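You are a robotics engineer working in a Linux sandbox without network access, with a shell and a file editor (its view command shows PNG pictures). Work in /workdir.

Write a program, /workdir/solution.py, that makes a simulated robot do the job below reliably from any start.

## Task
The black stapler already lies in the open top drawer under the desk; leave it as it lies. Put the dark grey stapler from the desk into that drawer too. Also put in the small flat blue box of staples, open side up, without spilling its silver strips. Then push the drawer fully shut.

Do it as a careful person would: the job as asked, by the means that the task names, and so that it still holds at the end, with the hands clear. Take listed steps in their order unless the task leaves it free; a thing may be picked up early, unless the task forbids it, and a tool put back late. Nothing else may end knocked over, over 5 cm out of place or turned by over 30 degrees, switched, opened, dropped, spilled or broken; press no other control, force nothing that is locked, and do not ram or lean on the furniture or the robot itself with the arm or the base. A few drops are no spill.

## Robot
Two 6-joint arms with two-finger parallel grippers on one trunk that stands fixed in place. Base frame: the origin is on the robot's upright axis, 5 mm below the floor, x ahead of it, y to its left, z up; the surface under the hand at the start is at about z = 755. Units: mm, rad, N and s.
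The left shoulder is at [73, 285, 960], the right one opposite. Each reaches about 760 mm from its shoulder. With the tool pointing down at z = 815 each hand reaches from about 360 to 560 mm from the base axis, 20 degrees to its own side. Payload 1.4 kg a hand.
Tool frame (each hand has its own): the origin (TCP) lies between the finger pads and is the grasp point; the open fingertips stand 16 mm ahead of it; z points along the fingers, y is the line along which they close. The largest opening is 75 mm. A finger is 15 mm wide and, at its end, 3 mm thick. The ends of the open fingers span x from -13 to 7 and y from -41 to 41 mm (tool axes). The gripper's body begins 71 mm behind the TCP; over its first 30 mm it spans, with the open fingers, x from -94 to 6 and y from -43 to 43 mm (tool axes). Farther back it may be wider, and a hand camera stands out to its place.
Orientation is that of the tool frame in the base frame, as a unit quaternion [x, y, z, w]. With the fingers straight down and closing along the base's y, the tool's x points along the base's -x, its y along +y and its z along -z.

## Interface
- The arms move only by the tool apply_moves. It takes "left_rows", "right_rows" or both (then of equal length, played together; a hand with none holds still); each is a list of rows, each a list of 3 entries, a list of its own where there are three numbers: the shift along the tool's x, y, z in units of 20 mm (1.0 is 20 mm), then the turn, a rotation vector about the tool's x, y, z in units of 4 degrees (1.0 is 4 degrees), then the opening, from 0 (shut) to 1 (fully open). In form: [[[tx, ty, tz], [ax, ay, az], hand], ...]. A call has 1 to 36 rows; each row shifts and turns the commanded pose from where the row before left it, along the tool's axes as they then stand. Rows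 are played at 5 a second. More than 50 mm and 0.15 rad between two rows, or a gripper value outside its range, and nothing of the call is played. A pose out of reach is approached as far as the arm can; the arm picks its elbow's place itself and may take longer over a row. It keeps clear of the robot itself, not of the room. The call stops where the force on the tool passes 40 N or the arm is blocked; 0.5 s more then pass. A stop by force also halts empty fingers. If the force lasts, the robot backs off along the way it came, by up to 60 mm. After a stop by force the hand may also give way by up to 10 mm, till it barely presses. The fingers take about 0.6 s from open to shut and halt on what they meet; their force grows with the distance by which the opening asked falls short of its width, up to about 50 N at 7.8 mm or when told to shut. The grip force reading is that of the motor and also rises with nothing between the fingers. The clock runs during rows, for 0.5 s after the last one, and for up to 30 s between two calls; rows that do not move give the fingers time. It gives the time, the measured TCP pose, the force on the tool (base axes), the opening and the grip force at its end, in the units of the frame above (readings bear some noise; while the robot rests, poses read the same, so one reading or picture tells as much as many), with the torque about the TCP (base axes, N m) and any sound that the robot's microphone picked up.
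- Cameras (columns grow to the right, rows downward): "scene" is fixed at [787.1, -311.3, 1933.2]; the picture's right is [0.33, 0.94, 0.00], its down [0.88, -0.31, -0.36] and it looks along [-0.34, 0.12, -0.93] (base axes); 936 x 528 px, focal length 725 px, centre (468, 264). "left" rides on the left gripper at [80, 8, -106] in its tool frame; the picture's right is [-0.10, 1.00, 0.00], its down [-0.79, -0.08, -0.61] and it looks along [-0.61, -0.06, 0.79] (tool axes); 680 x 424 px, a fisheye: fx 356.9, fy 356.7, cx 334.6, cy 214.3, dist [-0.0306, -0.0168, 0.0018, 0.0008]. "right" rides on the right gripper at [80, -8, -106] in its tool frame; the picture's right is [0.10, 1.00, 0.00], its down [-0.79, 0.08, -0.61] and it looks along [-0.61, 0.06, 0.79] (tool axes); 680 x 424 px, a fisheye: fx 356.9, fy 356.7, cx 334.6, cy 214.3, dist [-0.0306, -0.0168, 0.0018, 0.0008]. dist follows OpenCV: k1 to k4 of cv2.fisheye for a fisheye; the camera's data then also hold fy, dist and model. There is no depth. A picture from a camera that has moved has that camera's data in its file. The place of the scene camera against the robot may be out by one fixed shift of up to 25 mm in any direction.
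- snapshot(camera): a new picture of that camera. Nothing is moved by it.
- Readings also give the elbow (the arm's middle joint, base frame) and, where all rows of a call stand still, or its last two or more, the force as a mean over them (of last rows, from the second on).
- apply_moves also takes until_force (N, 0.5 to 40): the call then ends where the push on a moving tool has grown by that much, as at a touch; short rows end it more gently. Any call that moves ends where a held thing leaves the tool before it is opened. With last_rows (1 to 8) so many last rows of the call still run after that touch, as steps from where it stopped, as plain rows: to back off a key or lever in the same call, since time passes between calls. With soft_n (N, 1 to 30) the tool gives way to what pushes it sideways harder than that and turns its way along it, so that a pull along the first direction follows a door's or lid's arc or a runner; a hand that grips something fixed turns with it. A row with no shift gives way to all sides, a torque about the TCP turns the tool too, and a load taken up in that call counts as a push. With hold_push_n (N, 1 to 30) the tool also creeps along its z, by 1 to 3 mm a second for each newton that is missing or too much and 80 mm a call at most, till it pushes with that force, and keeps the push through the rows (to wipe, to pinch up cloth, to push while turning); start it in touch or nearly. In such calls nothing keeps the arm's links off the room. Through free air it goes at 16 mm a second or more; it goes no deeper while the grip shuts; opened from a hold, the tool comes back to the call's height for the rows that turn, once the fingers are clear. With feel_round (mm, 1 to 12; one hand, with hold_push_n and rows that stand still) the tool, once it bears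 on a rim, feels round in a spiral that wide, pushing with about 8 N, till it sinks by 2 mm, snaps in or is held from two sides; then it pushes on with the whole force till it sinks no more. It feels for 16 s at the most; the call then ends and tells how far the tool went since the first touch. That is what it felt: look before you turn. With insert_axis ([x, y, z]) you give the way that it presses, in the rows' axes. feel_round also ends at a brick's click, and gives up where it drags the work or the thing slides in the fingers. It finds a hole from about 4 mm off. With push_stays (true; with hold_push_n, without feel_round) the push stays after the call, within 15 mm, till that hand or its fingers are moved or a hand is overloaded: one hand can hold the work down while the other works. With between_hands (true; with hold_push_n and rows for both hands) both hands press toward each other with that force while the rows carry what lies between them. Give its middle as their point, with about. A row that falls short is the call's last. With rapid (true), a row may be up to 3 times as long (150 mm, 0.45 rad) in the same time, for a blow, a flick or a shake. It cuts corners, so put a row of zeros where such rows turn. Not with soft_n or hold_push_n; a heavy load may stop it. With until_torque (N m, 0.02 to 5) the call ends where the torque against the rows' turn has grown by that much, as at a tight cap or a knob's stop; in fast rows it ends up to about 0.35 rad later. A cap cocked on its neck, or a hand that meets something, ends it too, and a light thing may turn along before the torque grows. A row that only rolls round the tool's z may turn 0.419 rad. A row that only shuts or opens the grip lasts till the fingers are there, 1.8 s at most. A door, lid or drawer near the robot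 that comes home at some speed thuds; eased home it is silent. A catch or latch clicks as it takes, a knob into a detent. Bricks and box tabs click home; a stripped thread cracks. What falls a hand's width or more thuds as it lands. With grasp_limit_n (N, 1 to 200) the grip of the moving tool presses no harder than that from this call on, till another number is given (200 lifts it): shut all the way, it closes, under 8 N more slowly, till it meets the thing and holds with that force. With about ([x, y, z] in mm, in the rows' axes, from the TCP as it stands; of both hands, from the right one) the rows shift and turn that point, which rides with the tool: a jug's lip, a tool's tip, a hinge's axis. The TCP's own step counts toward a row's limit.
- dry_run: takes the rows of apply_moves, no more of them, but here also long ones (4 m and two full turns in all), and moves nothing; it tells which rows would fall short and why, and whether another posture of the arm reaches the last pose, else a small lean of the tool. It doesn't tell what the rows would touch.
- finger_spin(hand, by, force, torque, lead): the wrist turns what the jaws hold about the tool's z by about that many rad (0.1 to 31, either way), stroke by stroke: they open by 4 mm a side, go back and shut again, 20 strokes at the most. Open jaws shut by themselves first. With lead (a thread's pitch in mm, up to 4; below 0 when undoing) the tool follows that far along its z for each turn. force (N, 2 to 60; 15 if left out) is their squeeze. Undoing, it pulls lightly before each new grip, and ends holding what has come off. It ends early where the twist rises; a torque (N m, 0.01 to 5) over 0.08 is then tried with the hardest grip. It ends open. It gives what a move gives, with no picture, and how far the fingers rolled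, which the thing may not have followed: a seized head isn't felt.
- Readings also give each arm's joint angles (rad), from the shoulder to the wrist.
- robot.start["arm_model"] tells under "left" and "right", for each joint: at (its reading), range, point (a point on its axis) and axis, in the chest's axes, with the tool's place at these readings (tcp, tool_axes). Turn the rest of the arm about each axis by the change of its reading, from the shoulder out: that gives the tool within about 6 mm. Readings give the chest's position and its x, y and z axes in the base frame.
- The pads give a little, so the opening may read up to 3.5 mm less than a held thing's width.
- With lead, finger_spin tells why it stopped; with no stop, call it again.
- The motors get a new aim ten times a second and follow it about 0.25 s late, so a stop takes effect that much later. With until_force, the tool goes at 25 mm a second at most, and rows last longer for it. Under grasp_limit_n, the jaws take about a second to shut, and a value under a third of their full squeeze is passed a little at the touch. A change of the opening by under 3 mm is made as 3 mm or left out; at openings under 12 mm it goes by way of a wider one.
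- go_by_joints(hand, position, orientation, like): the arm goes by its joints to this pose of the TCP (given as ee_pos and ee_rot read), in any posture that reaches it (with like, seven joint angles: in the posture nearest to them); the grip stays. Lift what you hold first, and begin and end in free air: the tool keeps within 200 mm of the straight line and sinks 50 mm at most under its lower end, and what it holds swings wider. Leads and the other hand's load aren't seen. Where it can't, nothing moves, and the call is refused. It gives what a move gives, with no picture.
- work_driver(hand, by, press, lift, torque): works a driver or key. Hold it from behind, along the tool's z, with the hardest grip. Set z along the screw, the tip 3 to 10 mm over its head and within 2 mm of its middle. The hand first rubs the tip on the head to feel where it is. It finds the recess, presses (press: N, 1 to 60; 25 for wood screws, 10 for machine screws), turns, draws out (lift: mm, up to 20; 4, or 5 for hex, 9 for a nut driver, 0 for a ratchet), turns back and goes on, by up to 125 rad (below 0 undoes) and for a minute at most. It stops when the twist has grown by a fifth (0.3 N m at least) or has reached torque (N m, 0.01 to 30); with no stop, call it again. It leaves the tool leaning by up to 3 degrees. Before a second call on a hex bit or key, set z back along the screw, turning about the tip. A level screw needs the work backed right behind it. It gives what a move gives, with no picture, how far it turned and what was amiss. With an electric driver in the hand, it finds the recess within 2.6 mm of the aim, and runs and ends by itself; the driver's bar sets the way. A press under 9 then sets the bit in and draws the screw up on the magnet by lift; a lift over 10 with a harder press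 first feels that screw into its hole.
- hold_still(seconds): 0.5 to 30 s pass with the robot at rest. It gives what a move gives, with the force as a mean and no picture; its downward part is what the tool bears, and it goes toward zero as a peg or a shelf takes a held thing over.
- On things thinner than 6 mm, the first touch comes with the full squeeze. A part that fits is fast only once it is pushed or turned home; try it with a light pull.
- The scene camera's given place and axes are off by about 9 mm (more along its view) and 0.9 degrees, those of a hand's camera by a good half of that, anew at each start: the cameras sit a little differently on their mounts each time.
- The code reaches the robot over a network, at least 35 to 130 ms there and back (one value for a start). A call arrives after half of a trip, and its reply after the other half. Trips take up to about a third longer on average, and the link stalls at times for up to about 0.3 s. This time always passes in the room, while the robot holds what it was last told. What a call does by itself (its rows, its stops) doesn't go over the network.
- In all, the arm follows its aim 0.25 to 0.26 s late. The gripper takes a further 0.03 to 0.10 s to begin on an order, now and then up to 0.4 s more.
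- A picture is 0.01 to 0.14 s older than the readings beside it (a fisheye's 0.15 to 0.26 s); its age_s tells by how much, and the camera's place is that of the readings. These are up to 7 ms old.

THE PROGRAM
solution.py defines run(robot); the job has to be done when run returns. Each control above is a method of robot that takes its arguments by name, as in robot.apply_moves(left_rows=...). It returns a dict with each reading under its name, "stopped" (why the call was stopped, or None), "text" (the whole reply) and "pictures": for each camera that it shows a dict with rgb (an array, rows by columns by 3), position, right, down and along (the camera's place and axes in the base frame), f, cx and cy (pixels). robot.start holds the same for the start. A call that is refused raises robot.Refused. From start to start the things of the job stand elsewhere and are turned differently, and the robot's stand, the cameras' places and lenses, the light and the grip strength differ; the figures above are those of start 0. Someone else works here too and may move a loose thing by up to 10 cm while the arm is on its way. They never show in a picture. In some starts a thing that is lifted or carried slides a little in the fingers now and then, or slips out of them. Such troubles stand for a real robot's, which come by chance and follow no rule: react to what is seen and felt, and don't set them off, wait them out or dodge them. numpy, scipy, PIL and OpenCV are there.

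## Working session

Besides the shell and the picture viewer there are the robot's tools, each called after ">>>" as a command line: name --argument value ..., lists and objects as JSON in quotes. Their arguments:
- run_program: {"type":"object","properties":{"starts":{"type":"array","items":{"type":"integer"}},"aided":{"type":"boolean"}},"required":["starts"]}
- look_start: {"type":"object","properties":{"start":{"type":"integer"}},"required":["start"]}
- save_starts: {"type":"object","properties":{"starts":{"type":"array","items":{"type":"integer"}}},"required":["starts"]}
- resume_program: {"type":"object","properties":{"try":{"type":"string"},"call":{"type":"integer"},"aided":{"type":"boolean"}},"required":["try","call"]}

Start 0 reads:
clock: 0.0
left_ee_pos: [273.5, -10.4, 945.2]
left_ee_rot: [0.002, 1.0, -0.001, 0.004]
left_force: [0.2, 0.3, 0.1]
left_wrist_torque: [0.02, -0.04, -0.03]
left_finger_gap: 74.9
left_gripper_force: 0.1
left_joint angles: [0.881, 0.513, 0.0, 1.314, 1.307, 1.576, 0.878]
left_elbow: [155.0, 185.0, 1190.0]
right_ee_pos: [271.8, -284.6, 966.5]
right_ee_rot: [-0.001, 1.0, 0.004, 0.0]
right_force: [0.0, 0.1, -0.1]
right_wrist_torque: [0.05, 0.01, 0.03]
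right_finger_gap: 74.9
right_gripper_force: 0.1
right_joint angles: [0.056, -0.058, 0.0, 1.936, 1.264, 1.564, 0.054]
right_elbow: [64.9, -300.0, 1223.9]
chest position: [-0.1, -0.0, 959.9]
chest axes: [[1.0, 0.0, 0.0], [0.0, 1.0, 0.0], [0.0, 0.0, 1.0]]
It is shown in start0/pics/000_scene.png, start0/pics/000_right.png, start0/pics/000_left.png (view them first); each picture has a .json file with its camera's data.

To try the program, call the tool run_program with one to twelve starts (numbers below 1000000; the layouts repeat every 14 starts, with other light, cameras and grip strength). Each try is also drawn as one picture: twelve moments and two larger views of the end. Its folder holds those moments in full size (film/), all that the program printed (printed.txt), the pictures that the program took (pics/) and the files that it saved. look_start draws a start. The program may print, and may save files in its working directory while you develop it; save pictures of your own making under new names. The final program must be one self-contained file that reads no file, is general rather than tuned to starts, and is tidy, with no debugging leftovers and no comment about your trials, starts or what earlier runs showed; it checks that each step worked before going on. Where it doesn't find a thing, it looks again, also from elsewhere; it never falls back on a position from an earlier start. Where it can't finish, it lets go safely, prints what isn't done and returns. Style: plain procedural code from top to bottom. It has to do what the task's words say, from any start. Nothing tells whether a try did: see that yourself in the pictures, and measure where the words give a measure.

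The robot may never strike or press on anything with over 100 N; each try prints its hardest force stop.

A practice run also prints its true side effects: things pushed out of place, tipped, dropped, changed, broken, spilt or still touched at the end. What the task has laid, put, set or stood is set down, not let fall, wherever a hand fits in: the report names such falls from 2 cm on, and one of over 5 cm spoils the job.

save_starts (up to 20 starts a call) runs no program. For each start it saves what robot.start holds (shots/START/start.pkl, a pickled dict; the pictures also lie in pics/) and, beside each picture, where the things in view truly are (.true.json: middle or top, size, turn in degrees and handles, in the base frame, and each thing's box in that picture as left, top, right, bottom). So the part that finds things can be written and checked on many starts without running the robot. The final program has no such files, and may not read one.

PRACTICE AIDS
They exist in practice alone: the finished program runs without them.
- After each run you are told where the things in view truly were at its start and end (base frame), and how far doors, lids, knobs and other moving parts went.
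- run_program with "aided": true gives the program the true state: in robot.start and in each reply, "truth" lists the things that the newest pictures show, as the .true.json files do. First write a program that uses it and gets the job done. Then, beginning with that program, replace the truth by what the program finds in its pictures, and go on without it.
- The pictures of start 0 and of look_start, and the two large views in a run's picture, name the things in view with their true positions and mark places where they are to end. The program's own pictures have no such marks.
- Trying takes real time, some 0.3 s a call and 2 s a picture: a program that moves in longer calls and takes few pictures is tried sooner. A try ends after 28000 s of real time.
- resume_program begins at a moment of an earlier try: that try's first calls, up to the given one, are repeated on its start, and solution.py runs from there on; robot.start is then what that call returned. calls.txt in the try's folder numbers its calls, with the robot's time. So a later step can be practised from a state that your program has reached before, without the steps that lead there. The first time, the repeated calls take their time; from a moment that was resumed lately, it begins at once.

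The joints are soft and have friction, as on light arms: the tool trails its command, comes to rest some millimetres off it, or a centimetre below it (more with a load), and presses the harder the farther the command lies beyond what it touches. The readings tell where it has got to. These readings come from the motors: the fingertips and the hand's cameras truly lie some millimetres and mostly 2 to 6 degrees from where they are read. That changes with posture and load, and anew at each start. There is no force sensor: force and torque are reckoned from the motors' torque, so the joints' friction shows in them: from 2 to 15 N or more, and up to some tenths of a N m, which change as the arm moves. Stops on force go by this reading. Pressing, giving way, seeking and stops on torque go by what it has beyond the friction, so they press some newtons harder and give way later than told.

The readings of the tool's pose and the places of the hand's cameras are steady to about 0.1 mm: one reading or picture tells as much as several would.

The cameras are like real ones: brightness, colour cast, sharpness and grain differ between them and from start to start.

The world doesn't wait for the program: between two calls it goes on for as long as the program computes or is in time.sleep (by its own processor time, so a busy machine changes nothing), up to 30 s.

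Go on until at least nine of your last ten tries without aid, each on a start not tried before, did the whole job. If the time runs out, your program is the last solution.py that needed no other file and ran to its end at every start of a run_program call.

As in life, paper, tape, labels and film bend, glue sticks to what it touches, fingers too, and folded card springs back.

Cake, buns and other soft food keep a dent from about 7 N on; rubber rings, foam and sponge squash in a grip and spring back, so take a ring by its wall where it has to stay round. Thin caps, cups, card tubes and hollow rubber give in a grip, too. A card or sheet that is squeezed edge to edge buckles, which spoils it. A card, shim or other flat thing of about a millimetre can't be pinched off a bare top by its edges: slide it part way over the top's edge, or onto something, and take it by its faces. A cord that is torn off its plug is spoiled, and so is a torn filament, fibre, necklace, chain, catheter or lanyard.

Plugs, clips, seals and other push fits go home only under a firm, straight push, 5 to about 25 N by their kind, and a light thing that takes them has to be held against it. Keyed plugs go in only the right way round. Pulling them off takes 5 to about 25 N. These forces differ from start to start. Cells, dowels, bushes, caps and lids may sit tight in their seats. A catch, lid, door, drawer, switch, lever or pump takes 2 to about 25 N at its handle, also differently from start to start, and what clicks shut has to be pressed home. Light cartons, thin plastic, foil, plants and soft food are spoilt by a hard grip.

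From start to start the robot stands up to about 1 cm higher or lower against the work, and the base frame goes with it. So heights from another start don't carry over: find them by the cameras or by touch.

```bash
cd /workdir; ls -laR . | head -50; cat start0/pics/*.json; nproc; free -g; python3 -V; pip list 2>/dev/null
```

```text
.:
total 16
drwxr-xr-x  4 agent agent 4096 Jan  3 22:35 .
drwxr-xr-x 22 root  root  4096 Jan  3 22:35 ..
drwxr-xr-x  2 agent agent 4096 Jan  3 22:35 pics
drwxr-xr-x  3 agent agent 4096 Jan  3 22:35 start0

./pics:
total 8
drwxr-xr-x 2 agent agent 4096 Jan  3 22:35 .
drwxr-xr-x 4 agent agent 4096 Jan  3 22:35 ..

./start0:
total 12
drwxr-xr-x 3 agent agent 4096 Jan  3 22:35 .
drwxr-xr-x 4 agent agent 4096 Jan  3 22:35 ..
drwxr-xr-x 2 agent agent 4096 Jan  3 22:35 pics

./start0/pics:
total 1440
drwxr-xr-x 2 agent agent   4096 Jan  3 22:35 .
drwxr-xr-x 3 agent agent   4096 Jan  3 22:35 ..
-rw-r--r-- 1 agent agent    273 Jan  1  1970 000_left.json
-rw-r--r-- 1 agent agent 346394 Jan  1  1970 000_left.png
-rw-r--r-- 1 agent agent    274 Jan  1  1970 000_right.json
-rw-r--r-- 1 agent agent 404330 Jan  1  1970 000_right.png
-rw-r--r-- 1 agent agent    195 Jan  1  1970 000_scene.json
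-rw-r--r-- 1 agent agent 699795 Jan  1  1970 000_scene.png
{"position": [192.6, -1.9, 1051.6], "right": [0.1023, 0.9948, -0.0015], "down": [0.781, -0.0794, 0.6194], "along": [0.6161, -0.0644, -0.7851], "f": 356.9, "cx": 334.6, "cy": 214.3, "fy": 356.7, "dist": [-0.0306, -0.0168, 0.0018, 0.0008], "model": "fisheye", "age_s": 0.191}{"position": [191.1, -292.2, 1072.7], "right": [-0.0973, 0.9952, 0.0066], "down": [0.7871, 0.0729, 0.6125], "along": [0.6091, 0.0648, -0.7904], "f": 356.9, "cx": 334.6, "cy": 214.3, "fy": 356.7, "dist": [-0.0306, -0.0168, 0.0018, 0.0008], "model": "fisheye", "age_s": 0.168}{"position": [787.1, -311.3, 1933.2], "right": [0.3281, 0.9447, 0.0], "down": [0.8814, -0.3061, -0.3597], "along": [-0.3398, 0.118, -0.9331], "f": 725.3, "cx": 468.0, "cy": 264.0, "age_s": 0.079}2
               total        used        free      shared  buff/cache   available
Mem:               3           0           3           0           0           3
Swap:              0           0           0
Python 3.13.15
```

View /workdir/start0/pics/000_scene.png

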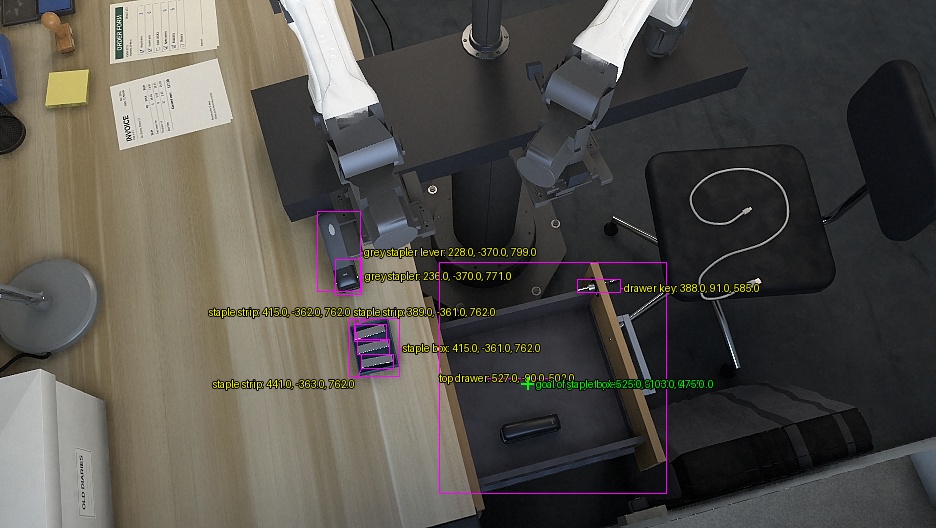

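View /workdir/start0/pics/000_right.png

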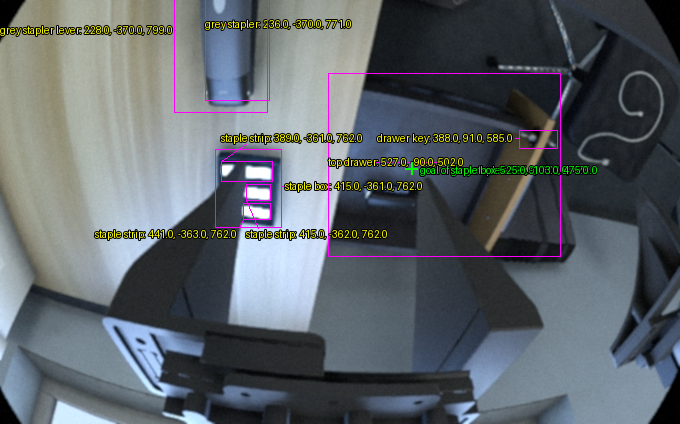

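View /workdir/start0/pics/000_left.png

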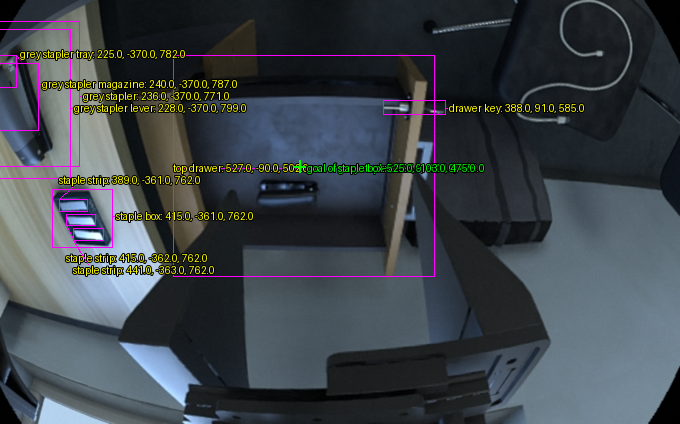

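>>> save_starts --starts '[0,1,2,3,4,5,6,7,8,9,10,11,12,13,14,15,16,17,18,19]'

```text
shots/0: start.pkl, pics/000_scene.true.json, pics/000_right.true.json, pics/000_left.true.json
shots/1: start.pkl, pics/000_scene.true.json, pics/000_right.true.json, pics/000_left.true.json
shots/2: start.pkl, pics/000_scene.true.json, pics/000_right.true.json, pics/000_left.true.json
shots/3: start.pkl, pics/000_scene.true.json, pics/000_right.true.json, pics/000_left.true.json
shots/4: start.pkl, pics/000_scene.true.json, pics/000_right.true.json, pics/000_left.true.json
shots/5: start.pkl, pics/000_scene.true.json, pics/000_right.true.json, pics/000_left.true.json
shots/6: start.pkl, pics/000_scene.true.json, pics/000_right.true.json, pics/000_left.true.json
shots/7: start.pkl, pics/000_scene.true.json, pics/000_right.true.json, pics/000_left.true.json
shots/8: start.pkl, pics/000_scene.true.json, pics/000_right.true.json, pics/000_left.true.json
shots/9: start.pkl, pics/000_scene.true.json, pics/000_right.true.json, pics/000_left.true.json
shots/10: start.pkl, pics/000_scene.true.json, pics/000_right.true.json, pics/000_left.true.json
shots/11: start.pkl, pics/000_scene.true.json, pics/000_right.true.json, pics/000_left.true.json
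shots/12: start.pkl, pics/000_scene.true.json, pics/000_right.true.json, pics/000_left.true.json
shots/13: start.pkl, pics/000_scene.true.json, pics/000_right.true.json, pics/000_left.true.json
shots/14: start.pkl, pics/000_scene.true.json, pics/000_right.true.json, pics/000_left.true.json
shots/15: start.pkl, pics/000_scene.true.json, pics/000_right.true.json, pics/000_left.true.json
shots/16: start.pkl, pics/000_scene.true.json, pics/000_right.true.json, pics/000_left.true.json
shots/17: start.pkl, pics/000_scene.true.json, pics/000_right.true.json, pics/000_left.true.json
shots/18: start.pkl, pics/000_scene.true.json, pics/000_right.true.json, pics/000_left.true.json
shots/19: start.pkl, pics/000_scene.true.json, pics/000_right.true.json, pics/000_left.true.json
```

```bash
cd /workdir; ls -R shots | head -40; cat shots/0/pics/*scene*.true.json; python3 -c "
import pickle
d=pickle.load(open('shots/0/start.pkl','rb'))
for k,v in d.items():
    if k!='pictures': print(k,v)
for k,v in d['pictures'].items(): print(k,{a:b for a,b in v.items() if a!='rgb'})
import cv2,scipy,numpy; print(cv2.__version__,scipy.__version__,numpy.__version__)
"
```

```text
shots:
0
1
10
11
12
13
14
15
16
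17
18
19
2
3
4
5
6
7
8
9

shots/0:
pics
start.pkl

shots/0/pics:
000_left.json
000_left.png
000_left.true.json
000_right.json
000_right.png
000_right.true.json
000_scene.json
000_scene.png
000_scene.true.json

shots/1:
pics
start.pkl
{"time_s": 0.0, "things": [{"name": "grey stapler", "centre": [236.0, -370.0, 771.0], "size": [42.0, 138.0, 32.0], "yaw": 89.0, "tilt": 0, "foot_top_z": [755.0, 787.0], "box": [335, 259, 361, 294]}, {"name": "top desk drawer", "top": [525.0, -103.0, 475.0], "size": [280.0, 320.0], "yaw": 175.0}, {"name": "staple box", "centre": [415.0, -361.0, 762.0], "size": [85.0, 66.0, 14.0], "yaw": 175.0, "tilt": 0, "foot_top_z": [755.0, 769.0], "box": [349, 318, 399, 376]}, {"name": "top drawer", "centre": [527.0, -90.0, 502.0], "handles": [[541.0, 116.0, 562.0]], "moves": "slides", "axis": [0.08, 1.0, 0.0], "now": 341.0, "shut_open": [0.0, 350.0], "box": [439, 262, 666, 493]}, {"name": "grey stapler lever", "centre": [228.0, -370.0, 799.0], "handles": [[193.0, -369.0, 813.0]], "moves": "turns", "axis": [-0.02, -1.0, 0.0], "pivot": [293.0, -371.0, 783.0], "now": -0.0, "shut_open": [0.0, 10.0], "box": [317, 211, 360, 291]}, {"name": "grey stapler magazine", "centre": [240.0, -370.0, 787.0], "moves": "turns", "axis": [-0.02, -1.0, 0.0], "pivot": [293.0, -371.0, 783.0], "now": 0.0, "shut_open": [0.0, 6.0]}, {"name": "grey stapler tray", "centre": [225.0, -370.0, 782.0], "handles": [[175.0, -369.0, 783.0]], "moves": "slides", "axis": [-1.0, 0.02, 0.0], "now": 0.2, "shut_open": [0.0, 82.0]}, {"name": "staple strip", "centre": [389.0, -361.0, 762.0], "size": [13.0, 52.0, 6.0], "yaw": 178.0, "tilt": 0, "foot_top_z": [759.0, 765.0], "box": [354, 324, 386, 341]}, {"name": "staple strip", "centre": [415.0, -362.0, 762.0], "size": [13.0, 52.0, 6.0], "yaw": 175.0,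 "tilt": 0, "foot_top_z": [759.0, 765.0], "box": [357, 339, 389, 354]}, {"name": "staple strip", "centre": [441.0, -363.0, 762.0], "size": [13.0, 52.0, 6.0], "yaw": 172.0, "tilt": 0, "foot_top_z": [759.0, 765.0], "box": [361, 354, 393, 368]}, {"name": "drawer key", "centre": [388.0, 91.0, 585.0], "handles": [[391.0, 126.0, 584.0]], "moves": "turns", "axis": [-0.08, -1.0, 0.0], "pivot": [389.0, 104.0, 584.0], "now": 0.0, "shut_open": [0.0, 90.0], "box": [577, 279, 620, 292]}]}stopped None
text clock: 0.0
left_ee_pos: [273.5, -10.4, 945.2]
left_ee_rot: [0.002, 1.0, -0.001, 0.004]
left_force: [0.2, 0.3, 0.1]
left_wrist_torque: [0.02, -0.04, -0.03]
left_finger_gap: 74.9
left_gripper_force: 0.1
left_joint angles: [0.881, 0.513, 0.0, 1.314, 1.307, 1.576, 0.878]
left_elbow: [155.0, 185.0, 1190.0]
right_ee_pos: [271.8, -284.6, 966.5]
right_ee_rot: [-0.001, 1.0, 0.004, 0.0]
right_force: [0.0, 0.1, -0.1]
right_wrist_torque: [0.05, 0.01, 0.03]
right_finger_gap: 74.9
right_gripper_force: 0.1
right_joint angles: [0.056, -0.058, 0.0, 1.936, 1.264, 1.564, 0.054]
right_elbow: [64.9, -300.0, 1223.9]
chest position: [-0.1, -0.0, 959.9]
chest axes: [[1.0, 0.0, 0.0], [0.0, 1.0, 0.0], [0.0, 0.0, 1.0]]
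clock 0.0
left_ee_pos [273.5, -10.4, 945.2]
left_ee_rot [0.002, 1.0, -0.001, 0.004]
left_force [0.2, 0.3, 0.1]
left_wrist_torque [0.02, -0.04, -0.03]
left_finger_gap 74.9
left_gripper_force 0.1
left_joint angles [0.881, 0.513, 0.0, 1.314, 1.307, 1.576, 0.878]
left_elbow [155.0, 185.0, 1190.0]
right_ee_pos [271.8, -284.6, 966.5]
right_ee_rot [-0.001, 1.0, 0.004, 0.0]
right_force [0.0, 0.1, -0.1]
right_wrist_torque [0.05, 0.01, 0.03]
right_finger_gap 74.9
right_gripper_force 0.1
right_joint angles [0.056, -0.058, 0.0, 1.936, 1.264, 1.564, 0.054]
right_elbow [64.9, -300.0, 1223.9]
chest position [-0.1, -0.0, 959.9]
chest axes [[1.0, 0.0, 0.0], [0.0, 1.0, 0.0], [0.0, 0.0, 1.0]]
arm_model {'left': {'at': [0.88052, 0.51295, 0.0, 1.31423, 1.30743, 1.57621, 0.87703], 'range': [[-2.58309, 3.01942], [-1.53589, 2.05949], [0.0, 0.0], [0.03491, 3.05433], [-1.53589, 1.53589], [0.03491, 3.10669], [-2.05949, 2.05949]], 'point': [[60.0, 300.0, -40.9], [72.7, 284.6, 0.0], [72.7, 284.6, 0.0], [155.2, 184.7, 230.0], [315.8, -9.8, 225.9], [341.3, -40.7, 152.2], [316.4, -10.3, 116.6]], 'axis': [[0.0, 0.0, -1.0], [0.7711, 0.6367, 0.0], [0.0, 0.0, 0.0], [0.7711, 0.6367, 0.0], [0.7711, 0.6367, 0.0], [0.6367, -0.7711, 0.0069], [-0.0086, 0.0018, 1.0]], 'slides': [False, False, False, False, False, False, False], 'tcp': [273.6, -10.4, -14.7], 'tool_axes': [[-1.0, 0.0035, -0.0086], [0.0035, 1.0, -0.0018], [0.0086, -0.0018, -1.0]]}, 'right': {'at': [0.05533, -0.05847, 0.0, 1.93592, 1.26414, 1.56364, 0.05428], 'range': [[-2.58309, 3.01942], [-1.53589, 2.05949], [0.0, 0.0], [0.03491, 3.05433], [-1.53589, 1.53589], [0.03491, 3.10669], [-2.05949, 2.05949]], 'point': [[60.0, -300.0, -40.9], [80.0, -298.9, 0.0], [80.0, -298.9, 0.0], [64.6, -299.7, 263.6], [315.9, -285.8, 246.8], [355.3, -283.7, 172.8], [315.9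, -285.6, 137.5]], 'axis': [[0.0, 0.0, 1.0], [-0.0552, 0.9985, 0.0], [0.0, 0.0, 0.0], [-0.0552, 0.9985, 0.0], [-0.0552, 0.9985, 0.0], [-0.9985, -0.0552, 0.0001], [-0.0005, 0.0071, -1.0]], 'slides': [False, False, False, False, False, False, False], 'tcp': [271.8, -284.7, 6.5], 'tool_axes': [[-1.0, -0.0009, 0.0005], [-0.0009, 1.0, 0.0071], [-0.0005, 0.0071, -1.0]]}}
scene {'position': array([ 787.1, -311.3, 1933.2]), 'right': array([0.3281, 0.9447, 0.    ]), 'down': array([ 0.8814, -0.3061, -0.3597]), 'along': array([-0.3398,  0.118 , -0.9331]), 'f': 725.3, 'cx': 468.0, 'cy': 264.0, 'age_s': 0.079}
right {'position': array([ 191.1, -292.2, 1072.7]), 'right': array([-0.0973,  0.9952,  0.0066]), 'down': array([0.7871, 0.0729, 0.6125]), 'along': array([ 0.6091,  0.0648, -0.7904]), 'f': 356.9, 'cx': 334.6, 'cy': 214.3, 'fy': 356.7, 'dist': array([-0.0306, -0.0168,  0.0018,  0.0008]), 'model': 'fisheye', 'age_s': 0.168}
left {'position': array([ 192.6,   -1.9, 1051.6]), 'right': array([ 0.1023,  0.9948, -0.0015]), 'down': array([ 0.781 , -0.0794,  0.6194]), 'along': array([ 0.6161, -0.0644, -0.7851]), 'f': 356.9, 'cx': 334.6, 'cy': 214.3, 'fy': 356.7, 'dist': array([-0.0306, -0.0168,  0.0018,  0.0008]), 'model': 'fisheye', 'age_s': 0.191}
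4.12.0 1.16.1 2.3.5
```

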